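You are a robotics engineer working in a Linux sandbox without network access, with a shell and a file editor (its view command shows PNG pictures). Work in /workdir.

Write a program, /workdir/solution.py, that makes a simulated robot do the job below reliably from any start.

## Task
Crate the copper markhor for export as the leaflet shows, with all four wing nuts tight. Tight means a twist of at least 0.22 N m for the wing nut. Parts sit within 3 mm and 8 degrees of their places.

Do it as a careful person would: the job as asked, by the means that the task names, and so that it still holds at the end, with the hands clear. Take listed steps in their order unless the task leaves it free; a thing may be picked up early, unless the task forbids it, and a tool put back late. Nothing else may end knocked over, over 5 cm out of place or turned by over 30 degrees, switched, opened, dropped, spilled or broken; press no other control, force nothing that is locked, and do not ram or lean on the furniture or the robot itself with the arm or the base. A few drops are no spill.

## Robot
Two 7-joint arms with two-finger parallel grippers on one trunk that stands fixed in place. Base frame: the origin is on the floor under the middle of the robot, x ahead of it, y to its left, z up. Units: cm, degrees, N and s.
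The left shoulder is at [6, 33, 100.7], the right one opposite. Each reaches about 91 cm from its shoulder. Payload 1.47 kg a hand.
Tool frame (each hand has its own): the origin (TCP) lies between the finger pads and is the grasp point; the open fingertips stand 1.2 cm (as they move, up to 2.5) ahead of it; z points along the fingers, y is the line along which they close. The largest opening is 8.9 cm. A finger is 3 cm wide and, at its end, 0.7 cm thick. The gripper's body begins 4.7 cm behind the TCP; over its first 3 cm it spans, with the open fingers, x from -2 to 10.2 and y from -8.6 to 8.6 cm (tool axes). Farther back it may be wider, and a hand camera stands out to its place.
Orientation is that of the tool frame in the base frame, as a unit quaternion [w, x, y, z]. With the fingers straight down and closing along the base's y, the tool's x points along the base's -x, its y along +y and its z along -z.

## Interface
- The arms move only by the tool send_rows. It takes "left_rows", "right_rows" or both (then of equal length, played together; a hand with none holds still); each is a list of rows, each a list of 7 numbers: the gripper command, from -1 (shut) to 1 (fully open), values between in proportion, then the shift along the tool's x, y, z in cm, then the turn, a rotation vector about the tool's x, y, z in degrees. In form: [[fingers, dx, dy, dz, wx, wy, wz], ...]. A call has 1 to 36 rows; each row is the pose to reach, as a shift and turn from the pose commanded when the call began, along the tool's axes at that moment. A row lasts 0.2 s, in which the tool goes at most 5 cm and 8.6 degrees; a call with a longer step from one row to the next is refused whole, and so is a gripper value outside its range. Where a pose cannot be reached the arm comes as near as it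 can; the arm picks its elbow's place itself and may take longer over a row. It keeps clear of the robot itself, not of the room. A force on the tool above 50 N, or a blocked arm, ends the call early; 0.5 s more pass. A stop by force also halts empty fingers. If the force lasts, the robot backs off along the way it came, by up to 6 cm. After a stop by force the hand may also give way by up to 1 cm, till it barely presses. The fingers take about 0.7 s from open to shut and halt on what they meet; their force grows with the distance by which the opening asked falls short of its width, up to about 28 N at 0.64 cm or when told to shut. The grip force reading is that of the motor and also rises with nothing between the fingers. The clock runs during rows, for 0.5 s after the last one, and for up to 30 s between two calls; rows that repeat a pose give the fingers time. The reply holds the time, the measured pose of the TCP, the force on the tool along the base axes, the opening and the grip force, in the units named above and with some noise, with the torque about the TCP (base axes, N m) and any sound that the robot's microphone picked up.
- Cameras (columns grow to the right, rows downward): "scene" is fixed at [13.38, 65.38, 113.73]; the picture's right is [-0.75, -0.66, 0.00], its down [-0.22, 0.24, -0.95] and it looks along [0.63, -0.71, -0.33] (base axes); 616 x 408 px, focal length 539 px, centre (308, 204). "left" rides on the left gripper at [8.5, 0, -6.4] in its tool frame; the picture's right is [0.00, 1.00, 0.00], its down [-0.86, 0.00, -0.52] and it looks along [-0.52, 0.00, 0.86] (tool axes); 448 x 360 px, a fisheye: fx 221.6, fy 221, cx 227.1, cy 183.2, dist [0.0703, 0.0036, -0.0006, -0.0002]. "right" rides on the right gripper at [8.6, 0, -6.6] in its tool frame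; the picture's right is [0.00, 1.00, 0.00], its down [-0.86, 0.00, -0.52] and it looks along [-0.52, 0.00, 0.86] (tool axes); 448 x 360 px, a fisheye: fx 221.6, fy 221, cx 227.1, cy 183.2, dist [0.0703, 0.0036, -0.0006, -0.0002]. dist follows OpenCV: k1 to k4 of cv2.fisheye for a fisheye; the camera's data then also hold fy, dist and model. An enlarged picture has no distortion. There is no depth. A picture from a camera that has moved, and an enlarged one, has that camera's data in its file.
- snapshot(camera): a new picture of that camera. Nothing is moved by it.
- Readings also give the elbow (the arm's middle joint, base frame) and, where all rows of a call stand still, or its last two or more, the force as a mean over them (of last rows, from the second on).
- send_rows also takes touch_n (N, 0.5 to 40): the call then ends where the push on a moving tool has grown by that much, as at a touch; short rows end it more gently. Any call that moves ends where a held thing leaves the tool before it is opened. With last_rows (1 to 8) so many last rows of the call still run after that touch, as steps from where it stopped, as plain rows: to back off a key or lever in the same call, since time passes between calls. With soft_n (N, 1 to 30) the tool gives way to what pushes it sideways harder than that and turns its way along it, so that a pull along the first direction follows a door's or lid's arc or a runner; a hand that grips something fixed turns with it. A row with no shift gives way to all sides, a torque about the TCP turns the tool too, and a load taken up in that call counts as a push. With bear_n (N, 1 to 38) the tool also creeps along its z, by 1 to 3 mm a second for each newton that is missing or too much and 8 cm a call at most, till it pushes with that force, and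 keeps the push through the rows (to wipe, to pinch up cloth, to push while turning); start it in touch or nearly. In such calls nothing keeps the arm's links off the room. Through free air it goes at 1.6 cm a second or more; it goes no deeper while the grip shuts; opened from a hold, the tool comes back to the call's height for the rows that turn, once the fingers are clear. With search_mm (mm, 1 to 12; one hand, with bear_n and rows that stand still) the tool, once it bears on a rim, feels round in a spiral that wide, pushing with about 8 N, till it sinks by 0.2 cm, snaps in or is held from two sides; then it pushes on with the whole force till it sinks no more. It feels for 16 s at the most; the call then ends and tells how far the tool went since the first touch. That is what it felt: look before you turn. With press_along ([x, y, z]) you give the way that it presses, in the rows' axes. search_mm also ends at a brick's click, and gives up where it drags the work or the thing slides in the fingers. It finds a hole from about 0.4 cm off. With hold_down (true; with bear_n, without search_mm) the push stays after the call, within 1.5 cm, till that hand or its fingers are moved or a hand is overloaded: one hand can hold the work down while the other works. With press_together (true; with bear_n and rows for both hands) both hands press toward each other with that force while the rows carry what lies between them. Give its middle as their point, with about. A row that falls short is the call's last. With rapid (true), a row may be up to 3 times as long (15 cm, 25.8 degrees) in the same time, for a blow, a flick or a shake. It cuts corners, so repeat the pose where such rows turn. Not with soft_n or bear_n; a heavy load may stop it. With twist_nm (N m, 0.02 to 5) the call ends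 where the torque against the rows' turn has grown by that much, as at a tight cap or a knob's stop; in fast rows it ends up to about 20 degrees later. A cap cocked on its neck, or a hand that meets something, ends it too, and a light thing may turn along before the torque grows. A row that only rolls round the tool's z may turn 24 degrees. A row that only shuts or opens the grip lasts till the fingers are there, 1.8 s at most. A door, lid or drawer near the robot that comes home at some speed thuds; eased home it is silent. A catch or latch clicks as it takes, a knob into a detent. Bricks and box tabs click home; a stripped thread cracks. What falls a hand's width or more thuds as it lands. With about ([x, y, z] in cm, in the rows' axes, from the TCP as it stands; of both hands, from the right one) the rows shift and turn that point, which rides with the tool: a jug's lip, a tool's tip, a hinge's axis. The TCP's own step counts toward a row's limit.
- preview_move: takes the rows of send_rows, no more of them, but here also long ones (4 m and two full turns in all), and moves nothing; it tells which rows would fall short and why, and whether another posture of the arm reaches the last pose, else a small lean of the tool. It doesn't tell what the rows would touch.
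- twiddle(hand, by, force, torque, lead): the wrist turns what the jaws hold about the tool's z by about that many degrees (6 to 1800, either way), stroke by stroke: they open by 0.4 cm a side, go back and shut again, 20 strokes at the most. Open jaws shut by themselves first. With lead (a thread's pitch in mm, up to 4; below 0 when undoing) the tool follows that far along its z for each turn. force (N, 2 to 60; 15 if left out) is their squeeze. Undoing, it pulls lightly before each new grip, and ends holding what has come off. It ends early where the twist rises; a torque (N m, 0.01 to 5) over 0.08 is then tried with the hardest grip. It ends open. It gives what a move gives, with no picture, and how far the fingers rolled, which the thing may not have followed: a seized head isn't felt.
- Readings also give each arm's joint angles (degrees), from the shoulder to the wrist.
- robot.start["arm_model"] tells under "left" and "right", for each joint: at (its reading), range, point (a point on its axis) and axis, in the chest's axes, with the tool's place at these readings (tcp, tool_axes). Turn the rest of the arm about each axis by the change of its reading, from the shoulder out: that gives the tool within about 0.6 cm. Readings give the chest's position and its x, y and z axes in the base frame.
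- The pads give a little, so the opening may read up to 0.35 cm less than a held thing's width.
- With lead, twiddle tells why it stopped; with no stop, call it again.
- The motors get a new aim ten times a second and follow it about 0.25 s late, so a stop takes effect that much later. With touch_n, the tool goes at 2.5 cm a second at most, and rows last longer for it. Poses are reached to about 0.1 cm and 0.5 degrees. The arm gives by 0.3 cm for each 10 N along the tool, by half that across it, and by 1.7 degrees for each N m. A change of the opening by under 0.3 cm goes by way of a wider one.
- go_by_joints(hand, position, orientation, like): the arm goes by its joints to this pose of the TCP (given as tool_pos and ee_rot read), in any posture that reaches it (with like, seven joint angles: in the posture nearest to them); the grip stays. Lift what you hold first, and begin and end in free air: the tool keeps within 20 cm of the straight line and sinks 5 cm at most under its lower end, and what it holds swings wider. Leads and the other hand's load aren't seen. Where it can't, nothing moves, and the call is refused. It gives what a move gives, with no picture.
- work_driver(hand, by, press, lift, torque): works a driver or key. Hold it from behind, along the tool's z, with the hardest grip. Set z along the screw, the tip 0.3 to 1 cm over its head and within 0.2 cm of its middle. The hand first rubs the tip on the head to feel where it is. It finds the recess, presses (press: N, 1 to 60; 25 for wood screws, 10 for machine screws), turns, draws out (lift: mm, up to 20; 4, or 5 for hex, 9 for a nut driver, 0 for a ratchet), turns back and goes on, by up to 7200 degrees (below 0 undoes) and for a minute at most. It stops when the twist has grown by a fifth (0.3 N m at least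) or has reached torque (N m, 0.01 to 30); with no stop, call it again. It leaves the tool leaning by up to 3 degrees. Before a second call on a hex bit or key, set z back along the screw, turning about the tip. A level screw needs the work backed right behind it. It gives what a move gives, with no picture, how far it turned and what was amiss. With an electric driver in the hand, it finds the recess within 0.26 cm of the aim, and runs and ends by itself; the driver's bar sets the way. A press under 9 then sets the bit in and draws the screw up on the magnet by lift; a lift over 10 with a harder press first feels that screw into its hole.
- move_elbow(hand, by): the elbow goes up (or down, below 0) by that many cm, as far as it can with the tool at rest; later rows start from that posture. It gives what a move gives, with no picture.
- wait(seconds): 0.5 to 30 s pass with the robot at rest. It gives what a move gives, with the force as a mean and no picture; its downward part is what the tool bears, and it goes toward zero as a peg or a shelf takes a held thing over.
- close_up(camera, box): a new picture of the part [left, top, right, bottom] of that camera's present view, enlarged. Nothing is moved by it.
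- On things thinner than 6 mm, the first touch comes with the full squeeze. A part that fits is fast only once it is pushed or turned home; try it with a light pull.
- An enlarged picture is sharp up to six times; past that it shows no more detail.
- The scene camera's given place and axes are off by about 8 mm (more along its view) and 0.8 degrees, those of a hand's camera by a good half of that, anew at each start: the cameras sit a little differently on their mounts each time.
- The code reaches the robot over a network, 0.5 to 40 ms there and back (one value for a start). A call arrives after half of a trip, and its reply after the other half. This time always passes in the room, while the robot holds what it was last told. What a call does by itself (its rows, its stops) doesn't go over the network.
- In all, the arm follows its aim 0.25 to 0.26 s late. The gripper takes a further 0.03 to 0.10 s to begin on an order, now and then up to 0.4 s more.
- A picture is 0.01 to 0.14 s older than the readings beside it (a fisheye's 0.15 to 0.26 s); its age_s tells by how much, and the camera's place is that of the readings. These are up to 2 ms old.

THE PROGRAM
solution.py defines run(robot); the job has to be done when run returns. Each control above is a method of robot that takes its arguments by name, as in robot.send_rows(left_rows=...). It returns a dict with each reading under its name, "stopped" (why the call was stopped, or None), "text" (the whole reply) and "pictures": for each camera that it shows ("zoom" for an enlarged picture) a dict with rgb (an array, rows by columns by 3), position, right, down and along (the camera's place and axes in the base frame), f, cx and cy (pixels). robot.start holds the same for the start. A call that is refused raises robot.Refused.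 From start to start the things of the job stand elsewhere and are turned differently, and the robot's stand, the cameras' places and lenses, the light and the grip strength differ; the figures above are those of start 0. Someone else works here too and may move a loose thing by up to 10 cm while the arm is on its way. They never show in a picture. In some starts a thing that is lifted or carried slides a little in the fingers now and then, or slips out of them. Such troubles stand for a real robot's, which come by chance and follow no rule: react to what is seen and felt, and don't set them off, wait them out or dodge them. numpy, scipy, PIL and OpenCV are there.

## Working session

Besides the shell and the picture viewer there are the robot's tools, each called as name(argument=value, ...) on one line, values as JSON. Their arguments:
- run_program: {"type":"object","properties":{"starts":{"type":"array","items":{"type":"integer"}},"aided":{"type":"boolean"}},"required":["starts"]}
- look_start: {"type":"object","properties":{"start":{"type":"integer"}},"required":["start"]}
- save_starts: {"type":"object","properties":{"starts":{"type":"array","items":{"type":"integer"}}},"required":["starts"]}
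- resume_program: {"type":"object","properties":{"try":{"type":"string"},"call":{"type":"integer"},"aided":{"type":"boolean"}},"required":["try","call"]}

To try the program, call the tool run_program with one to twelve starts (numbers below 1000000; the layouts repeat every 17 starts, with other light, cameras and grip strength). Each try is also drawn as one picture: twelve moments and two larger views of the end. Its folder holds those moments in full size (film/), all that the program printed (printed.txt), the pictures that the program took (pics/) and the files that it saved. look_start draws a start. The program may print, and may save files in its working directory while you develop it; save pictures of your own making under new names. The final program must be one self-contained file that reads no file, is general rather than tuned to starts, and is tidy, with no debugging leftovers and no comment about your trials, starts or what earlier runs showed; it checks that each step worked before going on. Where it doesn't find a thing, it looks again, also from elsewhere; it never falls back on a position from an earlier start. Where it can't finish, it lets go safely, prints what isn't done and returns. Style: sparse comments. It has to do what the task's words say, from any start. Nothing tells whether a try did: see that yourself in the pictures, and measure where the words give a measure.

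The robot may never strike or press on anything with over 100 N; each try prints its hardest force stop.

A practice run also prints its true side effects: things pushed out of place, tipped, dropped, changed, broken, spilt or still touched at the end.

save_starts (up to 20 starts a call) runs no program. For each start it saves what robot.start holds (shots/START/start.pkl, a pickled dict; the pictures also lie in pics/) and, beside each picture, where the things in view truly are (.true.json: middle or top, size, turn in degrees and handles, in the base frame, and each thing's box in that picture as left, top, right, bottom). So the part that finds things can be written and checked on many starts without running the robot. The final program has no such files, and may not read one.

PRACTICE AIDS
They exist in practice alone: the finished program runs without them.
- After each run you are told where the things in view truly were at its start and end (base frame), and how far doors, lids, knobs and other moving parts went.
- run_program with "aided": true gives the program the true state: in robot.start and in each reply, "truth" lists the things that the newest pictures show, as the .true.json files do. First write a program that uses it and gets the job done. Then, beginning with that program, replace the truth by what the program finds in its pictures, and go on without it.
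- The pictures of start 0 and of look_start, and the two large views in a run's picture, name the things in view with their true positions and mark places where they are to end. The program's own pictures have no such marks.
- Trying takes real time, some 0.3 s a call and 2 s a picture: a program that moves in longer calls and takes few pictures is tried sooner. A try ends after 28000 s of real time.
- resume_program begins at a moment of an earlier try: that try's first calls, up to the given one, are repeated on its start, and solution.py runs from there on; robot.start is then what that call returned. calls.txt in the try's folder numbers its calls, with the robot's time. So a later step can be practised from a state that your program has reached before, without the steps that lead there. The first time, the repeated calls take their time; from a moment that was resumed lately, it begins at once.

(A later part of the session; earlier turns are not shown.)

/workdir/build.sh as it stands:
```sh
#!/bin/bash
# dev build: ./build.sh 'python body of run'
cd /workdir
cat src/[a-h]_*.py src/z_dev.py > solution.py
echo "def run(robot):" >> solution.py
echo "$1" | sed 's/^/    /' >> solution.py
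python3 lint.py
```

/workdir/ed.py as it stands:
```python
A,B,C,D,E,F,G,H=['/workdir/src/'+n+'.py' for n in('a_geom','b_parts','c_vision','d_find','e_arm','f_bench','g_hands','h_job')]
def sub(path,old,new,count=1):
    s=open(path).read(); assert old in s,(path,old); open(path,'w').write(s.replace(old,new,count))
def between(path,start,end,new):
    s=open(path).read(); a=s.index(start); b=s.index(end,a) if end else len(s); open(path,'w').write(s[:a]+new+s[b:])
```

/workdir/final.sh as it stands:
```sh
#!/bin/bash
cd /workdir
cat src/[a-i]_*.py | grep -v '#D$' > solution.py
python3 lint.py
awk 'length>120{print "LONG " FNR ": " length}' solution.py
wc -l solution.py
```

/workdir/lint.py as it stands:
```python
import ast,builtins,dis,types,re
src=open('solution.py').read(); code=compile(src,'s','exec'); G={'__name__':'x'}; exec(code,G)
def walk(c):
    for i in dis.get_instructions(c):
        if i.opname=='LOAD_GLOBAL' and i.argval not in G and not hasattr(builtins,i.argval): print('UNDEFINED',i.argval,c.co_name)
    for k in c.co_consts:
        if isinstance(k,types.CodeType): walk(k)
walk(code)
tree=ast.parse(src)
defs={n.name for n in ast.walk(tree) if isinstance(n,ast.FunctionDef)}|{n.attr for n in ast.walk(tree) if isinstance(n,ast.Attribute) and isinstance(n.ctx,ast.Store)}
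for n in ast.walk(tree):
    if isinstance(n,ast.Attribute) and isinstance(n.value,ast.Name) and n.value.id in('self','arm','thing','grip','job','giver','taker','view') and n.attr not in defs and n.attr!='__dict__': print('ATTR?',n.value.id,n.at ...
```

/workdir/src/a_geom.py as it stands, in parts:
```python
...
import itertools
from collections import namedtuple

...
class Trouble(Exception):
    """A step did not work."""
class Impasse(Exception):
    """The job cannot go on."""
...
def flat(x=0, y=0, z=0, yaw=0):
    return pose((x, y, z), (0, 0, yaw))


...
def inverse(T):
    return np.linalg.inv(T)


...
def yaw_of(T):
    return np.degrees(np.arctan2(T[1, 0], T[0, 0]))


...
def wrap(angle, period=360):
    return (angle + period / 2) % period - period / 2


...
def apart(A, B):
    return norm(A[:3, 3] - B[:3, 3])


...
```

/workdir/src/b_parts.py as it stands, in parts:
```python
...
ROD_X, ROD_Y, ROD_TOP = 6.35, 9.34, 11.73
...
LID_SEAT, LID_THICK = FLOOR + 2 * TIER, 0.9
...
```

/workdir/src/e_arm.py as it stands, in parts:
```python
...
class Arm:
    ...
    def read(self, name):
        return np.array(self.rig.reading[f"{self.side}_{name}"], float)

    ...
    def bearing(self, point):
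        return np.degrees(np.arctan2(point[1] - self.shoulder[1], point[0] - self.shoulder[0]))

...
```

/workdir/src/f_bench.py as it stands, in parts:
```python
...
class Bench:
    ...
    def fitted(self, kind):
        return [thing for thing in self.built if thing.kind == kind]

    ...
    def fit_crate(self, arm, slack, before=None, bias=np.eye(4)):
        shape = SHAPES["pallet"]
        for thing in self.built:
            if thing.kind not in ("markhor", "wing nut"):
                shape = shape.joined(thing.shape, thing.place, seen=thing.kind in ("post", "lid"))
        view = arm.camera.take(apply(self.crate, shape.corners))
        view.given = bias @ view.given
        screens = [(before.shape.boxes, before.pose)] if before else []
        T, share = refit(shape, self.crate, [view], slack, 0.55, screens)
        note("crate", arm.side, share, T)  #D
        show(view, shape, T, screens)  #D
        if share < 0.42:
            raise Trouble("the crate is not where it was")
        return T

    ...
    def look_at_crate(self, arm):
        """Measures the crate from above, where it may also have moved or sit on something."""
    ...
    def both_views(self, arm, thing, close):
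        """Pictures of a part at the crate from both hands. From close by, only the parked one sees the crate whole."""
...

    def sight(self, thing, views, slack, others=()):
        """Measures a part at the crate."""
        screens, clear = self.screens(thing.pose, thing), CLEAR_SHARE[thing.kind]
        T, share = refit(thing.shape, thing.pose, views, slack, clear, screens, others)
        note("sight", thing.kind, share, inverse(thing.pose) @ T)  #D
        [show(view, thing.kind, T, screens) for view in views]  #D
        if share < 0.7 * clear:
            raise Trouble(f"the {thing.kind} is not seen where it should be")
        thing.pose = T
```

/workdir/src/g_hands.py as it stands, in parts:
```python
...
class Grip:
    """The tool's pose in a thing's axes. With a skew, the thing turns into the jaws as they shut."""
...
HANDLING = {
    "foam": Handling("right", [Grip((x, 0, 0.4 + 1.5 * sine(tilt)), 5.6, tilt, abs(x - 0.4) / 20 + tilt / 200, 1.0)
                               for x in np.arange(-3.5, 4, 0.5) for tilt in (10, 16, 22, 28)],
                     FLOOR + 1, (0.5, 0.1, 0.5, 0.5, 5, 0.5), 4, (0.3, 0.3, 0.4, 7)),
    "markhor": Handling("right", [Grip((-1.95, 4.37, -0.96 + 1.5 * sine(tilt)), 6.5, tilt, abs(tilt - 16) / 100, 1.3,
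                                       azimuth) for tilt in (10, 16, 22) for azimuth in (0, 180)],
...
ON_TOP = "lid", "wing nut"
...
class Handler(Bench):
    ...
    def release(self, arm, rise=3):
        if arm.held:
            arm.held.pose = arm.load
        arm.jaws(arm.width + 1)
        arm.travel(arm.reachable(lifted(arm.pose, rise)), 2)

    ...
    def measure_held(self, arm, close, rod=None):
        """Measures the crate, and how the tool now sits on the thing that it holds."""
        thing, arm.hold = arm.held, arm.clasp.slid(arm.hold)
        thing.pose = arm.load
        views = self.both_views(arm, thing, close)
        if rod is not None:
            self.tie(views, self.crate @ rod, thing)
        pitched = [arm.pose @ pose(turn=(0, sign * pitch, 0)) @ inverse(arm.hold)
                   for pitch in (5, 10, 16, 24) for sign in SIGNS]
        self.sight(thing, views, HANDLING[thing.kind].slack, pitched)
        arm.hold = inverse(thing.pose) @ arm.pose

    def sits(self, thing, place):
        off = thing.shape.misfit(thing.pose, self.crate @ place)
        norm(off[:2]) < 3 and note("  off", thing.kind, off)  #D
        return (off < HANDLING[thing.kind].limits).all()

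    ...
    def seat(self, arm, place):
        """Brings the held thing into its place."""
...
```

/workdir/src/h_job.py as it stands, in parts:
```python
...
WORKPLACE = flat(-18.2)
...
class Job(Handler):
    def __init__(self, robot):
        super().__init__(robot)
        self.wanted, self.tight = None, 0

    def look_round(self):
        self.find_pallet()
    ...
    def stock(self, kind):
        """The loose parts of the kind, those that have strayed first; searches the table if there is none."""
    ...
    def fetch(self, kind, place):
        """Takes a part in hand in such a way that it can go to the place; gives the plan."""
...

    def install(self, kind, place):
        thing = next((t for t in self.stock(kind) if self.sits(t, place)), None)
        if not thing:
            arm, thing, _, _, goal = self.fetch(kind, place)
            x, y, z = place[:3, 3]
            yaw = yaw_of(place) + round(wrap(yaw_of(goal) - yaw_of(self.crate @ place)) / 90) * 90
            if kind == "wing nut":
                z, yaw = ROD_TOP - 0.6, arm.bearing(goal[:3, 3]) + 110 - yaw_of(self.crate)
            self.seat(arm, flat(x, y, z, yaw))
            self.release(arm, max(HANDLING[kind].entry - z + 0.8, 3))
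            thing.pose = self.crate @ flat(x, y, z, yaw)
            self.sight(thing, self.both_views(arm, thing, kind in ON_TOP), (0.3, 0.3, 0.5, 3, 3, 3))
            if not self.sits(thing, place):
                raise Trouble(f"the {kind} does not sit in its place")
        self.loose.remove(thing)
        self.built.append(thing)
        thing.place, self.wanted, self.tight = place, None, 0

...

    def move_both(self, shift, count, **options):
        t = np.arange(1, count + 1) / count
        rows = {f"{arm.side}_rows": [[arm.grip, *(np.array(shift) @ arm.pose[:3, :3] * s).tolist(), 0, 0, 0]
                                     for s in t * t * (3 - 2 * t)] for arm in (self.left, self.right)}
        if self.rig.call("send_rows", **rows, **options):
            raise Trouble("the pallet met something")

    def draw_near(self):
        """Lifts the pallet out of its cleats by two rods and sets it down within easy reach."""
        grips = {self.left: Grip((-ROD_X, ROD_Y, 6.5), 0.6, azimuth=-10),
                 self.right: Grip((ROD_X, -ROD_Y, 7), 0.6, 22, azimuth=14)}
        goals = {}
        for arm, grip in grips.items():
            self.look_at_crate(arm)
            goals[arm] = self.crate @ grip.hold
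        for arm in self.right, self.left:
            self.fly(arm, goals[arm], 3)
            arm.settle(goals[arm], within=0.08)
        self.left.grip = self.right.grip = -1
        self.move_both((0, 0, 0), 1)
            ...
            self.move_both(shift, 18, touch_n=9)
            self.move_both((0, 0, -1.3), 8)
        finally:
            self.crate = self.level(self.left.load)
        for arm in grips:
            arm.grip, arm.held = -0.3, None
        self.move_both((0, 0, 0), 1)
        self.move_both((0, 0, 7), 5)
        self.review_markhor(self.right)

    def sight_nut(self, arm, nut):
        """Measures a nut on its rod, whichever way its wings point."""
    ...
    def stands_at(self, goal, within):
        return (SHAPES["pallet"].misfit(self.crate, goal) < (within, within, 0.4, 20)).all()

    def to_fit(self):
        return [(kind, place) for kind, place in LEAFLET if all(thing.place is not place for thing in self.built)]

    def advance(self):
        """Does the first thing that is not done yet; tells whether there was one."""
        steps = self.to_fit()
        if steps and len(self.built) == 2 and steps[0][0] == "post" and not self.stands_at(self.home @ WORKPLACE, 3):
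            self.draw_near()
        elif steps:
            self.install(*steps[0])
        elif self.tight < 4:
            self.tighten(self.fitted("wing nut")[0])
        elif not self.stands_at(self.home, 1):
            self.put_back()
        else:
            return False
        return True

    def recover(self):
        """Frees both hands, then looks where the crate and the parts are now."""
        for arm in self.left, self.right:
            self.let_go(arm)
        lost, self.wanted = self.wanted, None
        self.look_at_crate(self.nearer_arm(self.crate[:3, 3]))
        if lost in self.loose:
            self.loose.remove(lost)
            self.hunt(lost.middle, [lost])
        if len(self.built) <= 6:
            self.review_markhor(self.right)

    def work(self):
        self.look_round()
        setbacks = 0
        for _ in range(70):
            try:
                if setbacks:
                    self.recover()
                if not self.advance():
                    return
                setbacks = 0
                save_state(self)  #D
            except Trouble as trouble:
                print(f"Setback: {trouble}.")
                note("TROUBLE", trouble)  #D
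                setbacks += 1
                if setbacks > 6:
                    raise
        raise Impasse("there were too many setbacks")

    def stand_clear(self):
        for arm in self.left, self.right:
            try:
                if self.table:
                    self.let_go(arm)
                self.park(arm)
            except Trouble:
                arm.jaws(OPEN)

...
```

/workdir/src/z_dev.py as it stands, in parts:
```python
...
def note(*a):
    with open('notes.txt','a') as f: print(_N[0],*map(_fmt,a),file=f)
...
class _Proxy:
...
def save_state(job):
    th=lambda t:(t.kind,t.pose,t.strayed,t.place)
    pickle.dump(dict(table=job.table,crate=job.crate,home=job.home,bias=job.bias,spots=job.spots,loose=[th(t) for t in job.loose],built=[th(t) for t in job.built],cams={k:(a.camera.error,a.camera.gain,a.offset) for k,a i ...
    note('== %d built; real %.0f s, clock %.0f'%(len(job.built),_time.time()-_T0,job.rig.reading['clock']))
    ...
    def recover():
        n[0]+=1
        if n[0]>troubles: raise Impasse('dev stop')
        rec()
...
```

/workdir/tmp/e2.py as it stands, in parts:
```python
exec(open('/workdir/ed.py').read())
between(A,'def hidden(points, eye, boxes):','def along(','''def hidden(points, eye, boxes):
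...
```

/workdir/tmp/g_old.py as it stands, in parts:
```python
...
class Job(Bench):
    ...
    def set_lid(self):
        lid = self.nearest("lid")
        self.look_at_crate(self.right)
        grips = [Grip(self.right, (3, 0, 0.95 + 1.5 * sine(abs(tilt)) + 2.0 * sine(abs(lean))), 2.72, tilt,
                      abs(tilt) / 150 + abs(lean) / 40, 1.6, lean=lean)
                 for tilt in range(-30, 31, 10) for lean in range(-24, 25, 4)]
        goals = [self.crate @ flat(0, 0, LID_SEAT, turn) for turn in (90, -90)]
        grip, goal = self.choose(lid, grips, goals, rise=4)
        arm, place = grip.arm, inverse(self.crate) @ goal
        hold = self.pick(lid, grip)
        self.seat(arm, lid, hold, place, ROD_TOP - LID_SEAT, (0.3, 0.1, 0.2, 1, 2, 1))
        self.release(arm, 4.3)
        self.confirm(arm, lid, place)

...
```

```bash
cd /workdir; ls runs/037_start31; sed -n 295,375p runs/037_start31/calls.txt | cut -c1-220
```

```text
calls.txt
film.png
printed.txt
solution.py
295 374.4 s wait
296 374.4 s close_up
297 374.6 s close_up
298 374.8 s close_up
299 374.9 s close_up
300 377.1 s go_by_joints
301 378.0 s send_rows
302 379.3 s send_rows
303 380.4 s wait
304 380.4 s close_up
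305 381.5 s send_rows
306 383.2 s send_rows
307 384.3 s send_rows
308 385.4 s send_rows
309 386.6 s send_rows
310 391.4 s send_rows
311 392.3 s send_rows
312 393.4 s wait
313 393.4 s close_up
314 393.6 s close_up
315 393.8 s close_up
316 393.8 s close_up
317 400.9 s send_rows
318 401.8 s send_rows
319 402.7 s send_rows
320 404.5 s send_rows
321 405.6 s wait
322 405.6 s close_up
323 406.2 s close_up
324 406.3 s close_up
325 409.5 s send_rows
326 410.7 s send_rows
327 413.1 s send_rows
328 414.0 s send_rows
329 415.0 s wait
330 415.1 s close_up
331 415.3 s close_up
332 415.5 s close_up
333 415.5 s close_up
334 417.9 s send_rows
335 422.5 s send_rows
336 423.5 s wait
337 423.5 s close_up
338 423.8 s close_up
339 423.8 s close_up
340 427.3 s send_rows
341 428.3 s send_rows
342 429.4 s send_rows
343 431.3 s send_rows
344 432.4 s wait
345 432.4 s close_up
346 432.6 s close_up
347 432.8 s close_up
348 432.9 s close_up
349 434.1 s send_rows
350 437.7 s go_by_joints
351 439.0 s send_rows
352 442.2 s go_by_joints
353 443.3 s wait
354 443.3 s close_up
355 443.6 s close_up
356 445.8 s go_by_joints
357 446.8 s wait
358 446.9 s close_up
359 448.9 s go_by_joints
360 449.9 s wait
361 449.9 s close_up
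362 451.1 s go_by_joints
363 452.1 s wait
364 452.2 s close_up
365 474.9 s go_by_joints
366 476.0 s wait
367 476.0 s close_up
368 478.1 s go_by_joints
369 479.1 s wait
370 479.2 s close_up
371 482.1 s go_by_joints
372 483.2 s wait
373 483.2 s close_up
374 496.1 s go_by_joints
375 497.1 s wait
```

View /workdir/runs/037_start31/film.png

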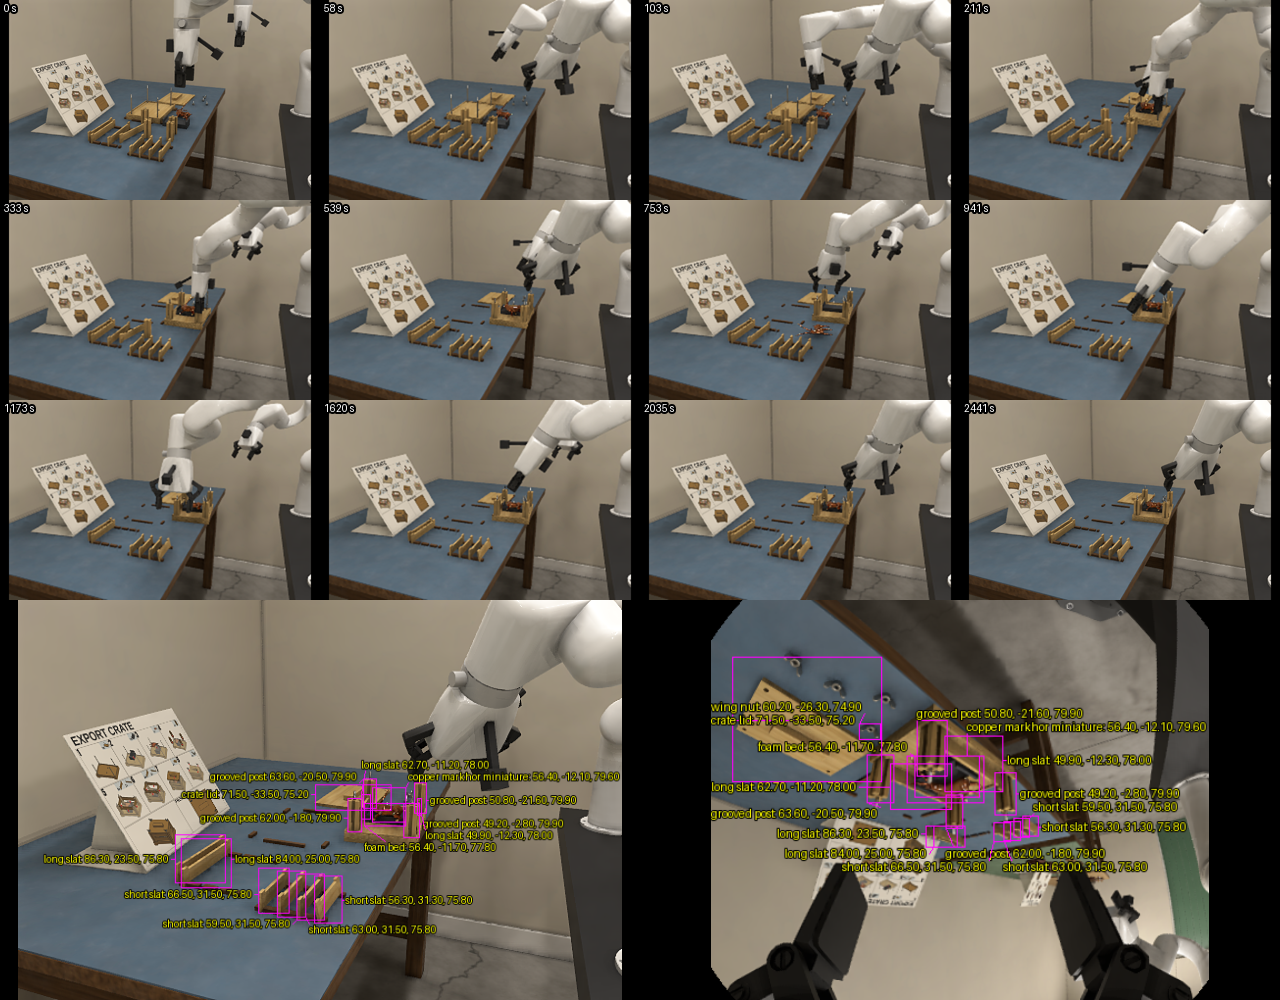

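```bash
cd /workdir; cp -r src src_038; cat > tmp/e1.py <<'E'
exec(open('/workdir/ed.py').read())
sub(F,'''        if share < 0.42:
            raise Trouble("the crate is not where it was")''','''        if share < (0.34 if before else 0.42):
            raise Trouble("the crate is not where it was")''')
sub(F,'''        """Measures a part at the crate."""''','''        """Measures a part at the crate; tells whether it was seen."""''')
sub(F,'''        if share < 0.7 * clear:
            raise Trouble(f"the {thing.kind} is not seen where it should be")
        thing.pose = T
''','''        if share > 0.7 * clear:
            thing.pose = T
        return share > 0.7 * clear
''')
sub(G,'''        self.sight(thing, views, HANDLING[thing.kind].slack, pitched)
''','''        if not self.sight(thing, views, HANDLING[thing.kind].slack, pitched):
            raise Trouble(f"the {thing.kind} is not seen in the hand")
''')
sub(H,'''        self.wanted, self.tight = None, 0

''','''        self.wanted, self.tight, self.jolted = None, 0, False

''')
between(H,'    def install(self','    def move_both(','''    def look_again(self, thing, place):
        """Whether a look from above, by one hand or else the other, shows the thing in its place."""
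        for arm in self.right, self.left:
            seen_at = inverse(self.crate) @ thing.pose
            self.look_at_crate(arm)
            thing.pose = self.crate @ seen_at
            views = self.both_views(arm, thing, close=False)
            if self.sight(thing, views, (0.5, 0.5, 0.4, 5, 5, 8)) and self.sits(thing, place):
                return True
        return False

    def install(self, kind, place):
        thing = next((t for t in self.stock(kind) if self.sits(t, place)), None)
        if not thing:
            arm, thing, _, _, goal = self.fetch(kind, place)
            x, y, z = place[:3, 3]
            yaw = yaw_of(place) + round(wrap(yaw_of(goal) - yaw_of(self.crate @ place)) / 90) * 90
            if kind == "wing nut":
                z, yaw = ROD_TOP - 0.6, arm.bearing(goal[:3, 3]) + 110 - yaw_of(self.crate)
            self.seat(arm, flat(x, y, z, yaw))
            self.release(arm, max(HANDLING[kind].entry - z + 0.8, 3))
            thing.pose = self.crate @ flat(x, y, z, yaw)
            seen = self.sight(thing, self.both_views(arm, thing, kind in ON_TOP), (0.3, 0.3, 0.5, 3, 3, 3))
            if not (seen and self.sits(thing, place) or self.look_again(thing, place)):
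                raise Trouble(f"the {kind} does not sit in its place")
        self.loose.remove(thing)
        self.built.append(thing)
        thing.place, self.wanted, self.tight = place, None, 0

    def take_back(self, thing):
        """Counts a part as loose again."""
        self.built.remove(thing)
        self.loose.append(thing)
        thing.pose, thing.strayed, self.wanted = self.crate @ thing.place, True, thing

    def review_markhor(self):
        """Sees whether the markhor, after a jolt, still lies in its place."""
        for markhor in self.fitted("markhor"):
            self.take_back(markhor)
            if not self.look_again(markhor, markhor.place):
                raise Trouble("the markhor has shifted")
            self.install("markhor", markhor.place)
        self.jolted = False

''')
sub(H,'''        """Lifts the pallet out of its cleats by two rods and sets it down within easy reach."""
        grips = {self.left: Grip((-ROD_X, ROD_Y, 6.5), 0.6, azimuth=-10),
                 self.right: Grip((ROD_X, -ROD_Y, 7), 0.6, 22, azimuth=14)}
''','''        """Lifts the pallet by two rods and sets it down within easy reach."""
        height = LID_SEAT + 0.35 if self.fitted("post") else 6.5
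        grips = {self.left: Grip((-ROD_X, ROD_Y, height), 0.6, azimuth=-10),
                 self.right: Grip((ROD_X, -ROD_Y, height + 0.5), 0.6, 22, azimuth=14)}
''')
sub(H,'''        self.review_markhor(self.right)

    def sight_nut''','''        self.look_at_crate(self.right)
        self.jolted = True

    def sight_nut''')
sub(H,'''        steps = self.to_fit()
        if steps and len(self.built) == 2 and steps[0][0] == "post" and not self.stands_at(self.home @ WORKPLACE, 3):
            self.draw_near()
''','''        steps = self.to_fit()
        walling = self.fitted("markhor") and not self.fitted("lid")
        littered = any(thing.strayed and apart(thing.pose, self.crate) < 20 for thing in self.loose)
        if self.jolted and not littered and len(self.built) <= 8:
            self.review_markhor()
        elif walling and not (littered and self.fitted("post")) and not self.stands_at(self.home @ WORKPLACE, 3):
            self.draw_near()
''')
sub(H,'''        lost, self.wanted = self.wanted, None
''','''        lost, self.wanted, self.jolted = self.wanted, None, True
''')
sub(H,'''        if len(self.built) <= 6:
            self.review_markhor(self.right)
''','')
sub(H,'for _ in range(70):','for _ in range(80):')
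E
python3 tmp/e1.py; ./final.sh; grep -n "def misfit" -A14 src/a_geom.py
```

```text
1826 solution.py
180:    def misfit(self, T, goal):
181-        """How far the pose is from the goal: along x and y, in height at the worst corner, and in angle."""
182-        off = min((inverse(goal) @ T @ turn for turn in self.turns), key=lambda D: norm(turn_of(D)))
183-        shifts = apply(off, self.corners) - self.corners
184-        return abs(np.r_[shifts.mean(0)[:2], abs(shifts[:, 2]).max(), norm(turn_of(off))])
185-
186-    def box_edges(self, box, step):
187-        axes = np.eye(3)
188-        for i, j, k in (0, 1, 2), (1, 2, 0), (2, 0, 1):
189-            for sj, sk in itertools.product((0, 1), repeat=2):
190-                base = axes[j] * box[j, sj] + axes[k] * box[k, sk]
191-                points = along(base + axes[i] * box[i, 0], base + axes[i] * box[i, 1], step)
192-                u, v = 0.02 * axes[j] * (2 * sj - 1), 0.02 * axes[k] * (2 * sk - 1)
193-                sharp = np.all([depth_in(points + d, self.boxes) < 0 for d in (u - v, v - u, u + v)], 0)
194-                yield from ([*p, *axes[i], *(u + v)] for p in points[sharp])
```

```bash
cd /workdir; cat > tmp/e2.py <<'E'
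exec(open('/workdir/ed.py').read())
sub(F,'def sight(self, thing, views, slack, others=()):','def sight(self, thing, views, slack, others=(), least=0.7):')
sub(F,'''        if share > 0.7 * clear:
            thing.pose = T
        return share > 0.7 * clear
''','''        if share > least * clear:
            thing.pose = T
        return share > least * clear
''')
sub(H,'(0.5, 0.5, 0.4, 5, 5, 8)) and','(0.5, 0.5, 0.4, 5, 5, 8), least=0.8) and')
between(H,'    def work(self):','    def stand_clear','''    def work(self):
        self.look_round()
        setbacks, upset = Counter(), False
        for _ in range(90):
            try:
                if upset:
                    self.recover()
                if not self.advance():
                    return
                upset = False
                save_state(self)  #D
            except Trouble as trouble:
                print(f"Setback: {trouble}.")
                note("TROUBLE", trouble)  #D
                upset = True
                setbacks[len(self.built)] += 1
                if setbacks[len(self.built)] > 7:
                    raise
        raise Impasse("there were too many setbacks")

''')
sub(A,'from collections import namedtuple','from collections import Counter, namedtuple')
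E
python3 tmp/e2.py; cat >> src/z_dev.py <<'E'
def displace(job,built,shift):
    adv=job.advance; done=[]
    def advance():
        global WORKPLACE
        if len(job.built)==built and not done:
            done.append(1); W=WORKPLACE; WORKPLACE=W@flat(*shift)
            try: job.draw_near()
            finally: WORKPLACE=W
            note('DISPLACED'); return True
        return adv()
    job.advance=advance
E
./build.sh 'job=make_job(robot)
k=seed_of(robot)%6
if k<2: displace(job,(7,11)[k],((0,-5),(1,5))[k])
dev(job.work); job.stand_clear()'
```

```text
(no output)
```

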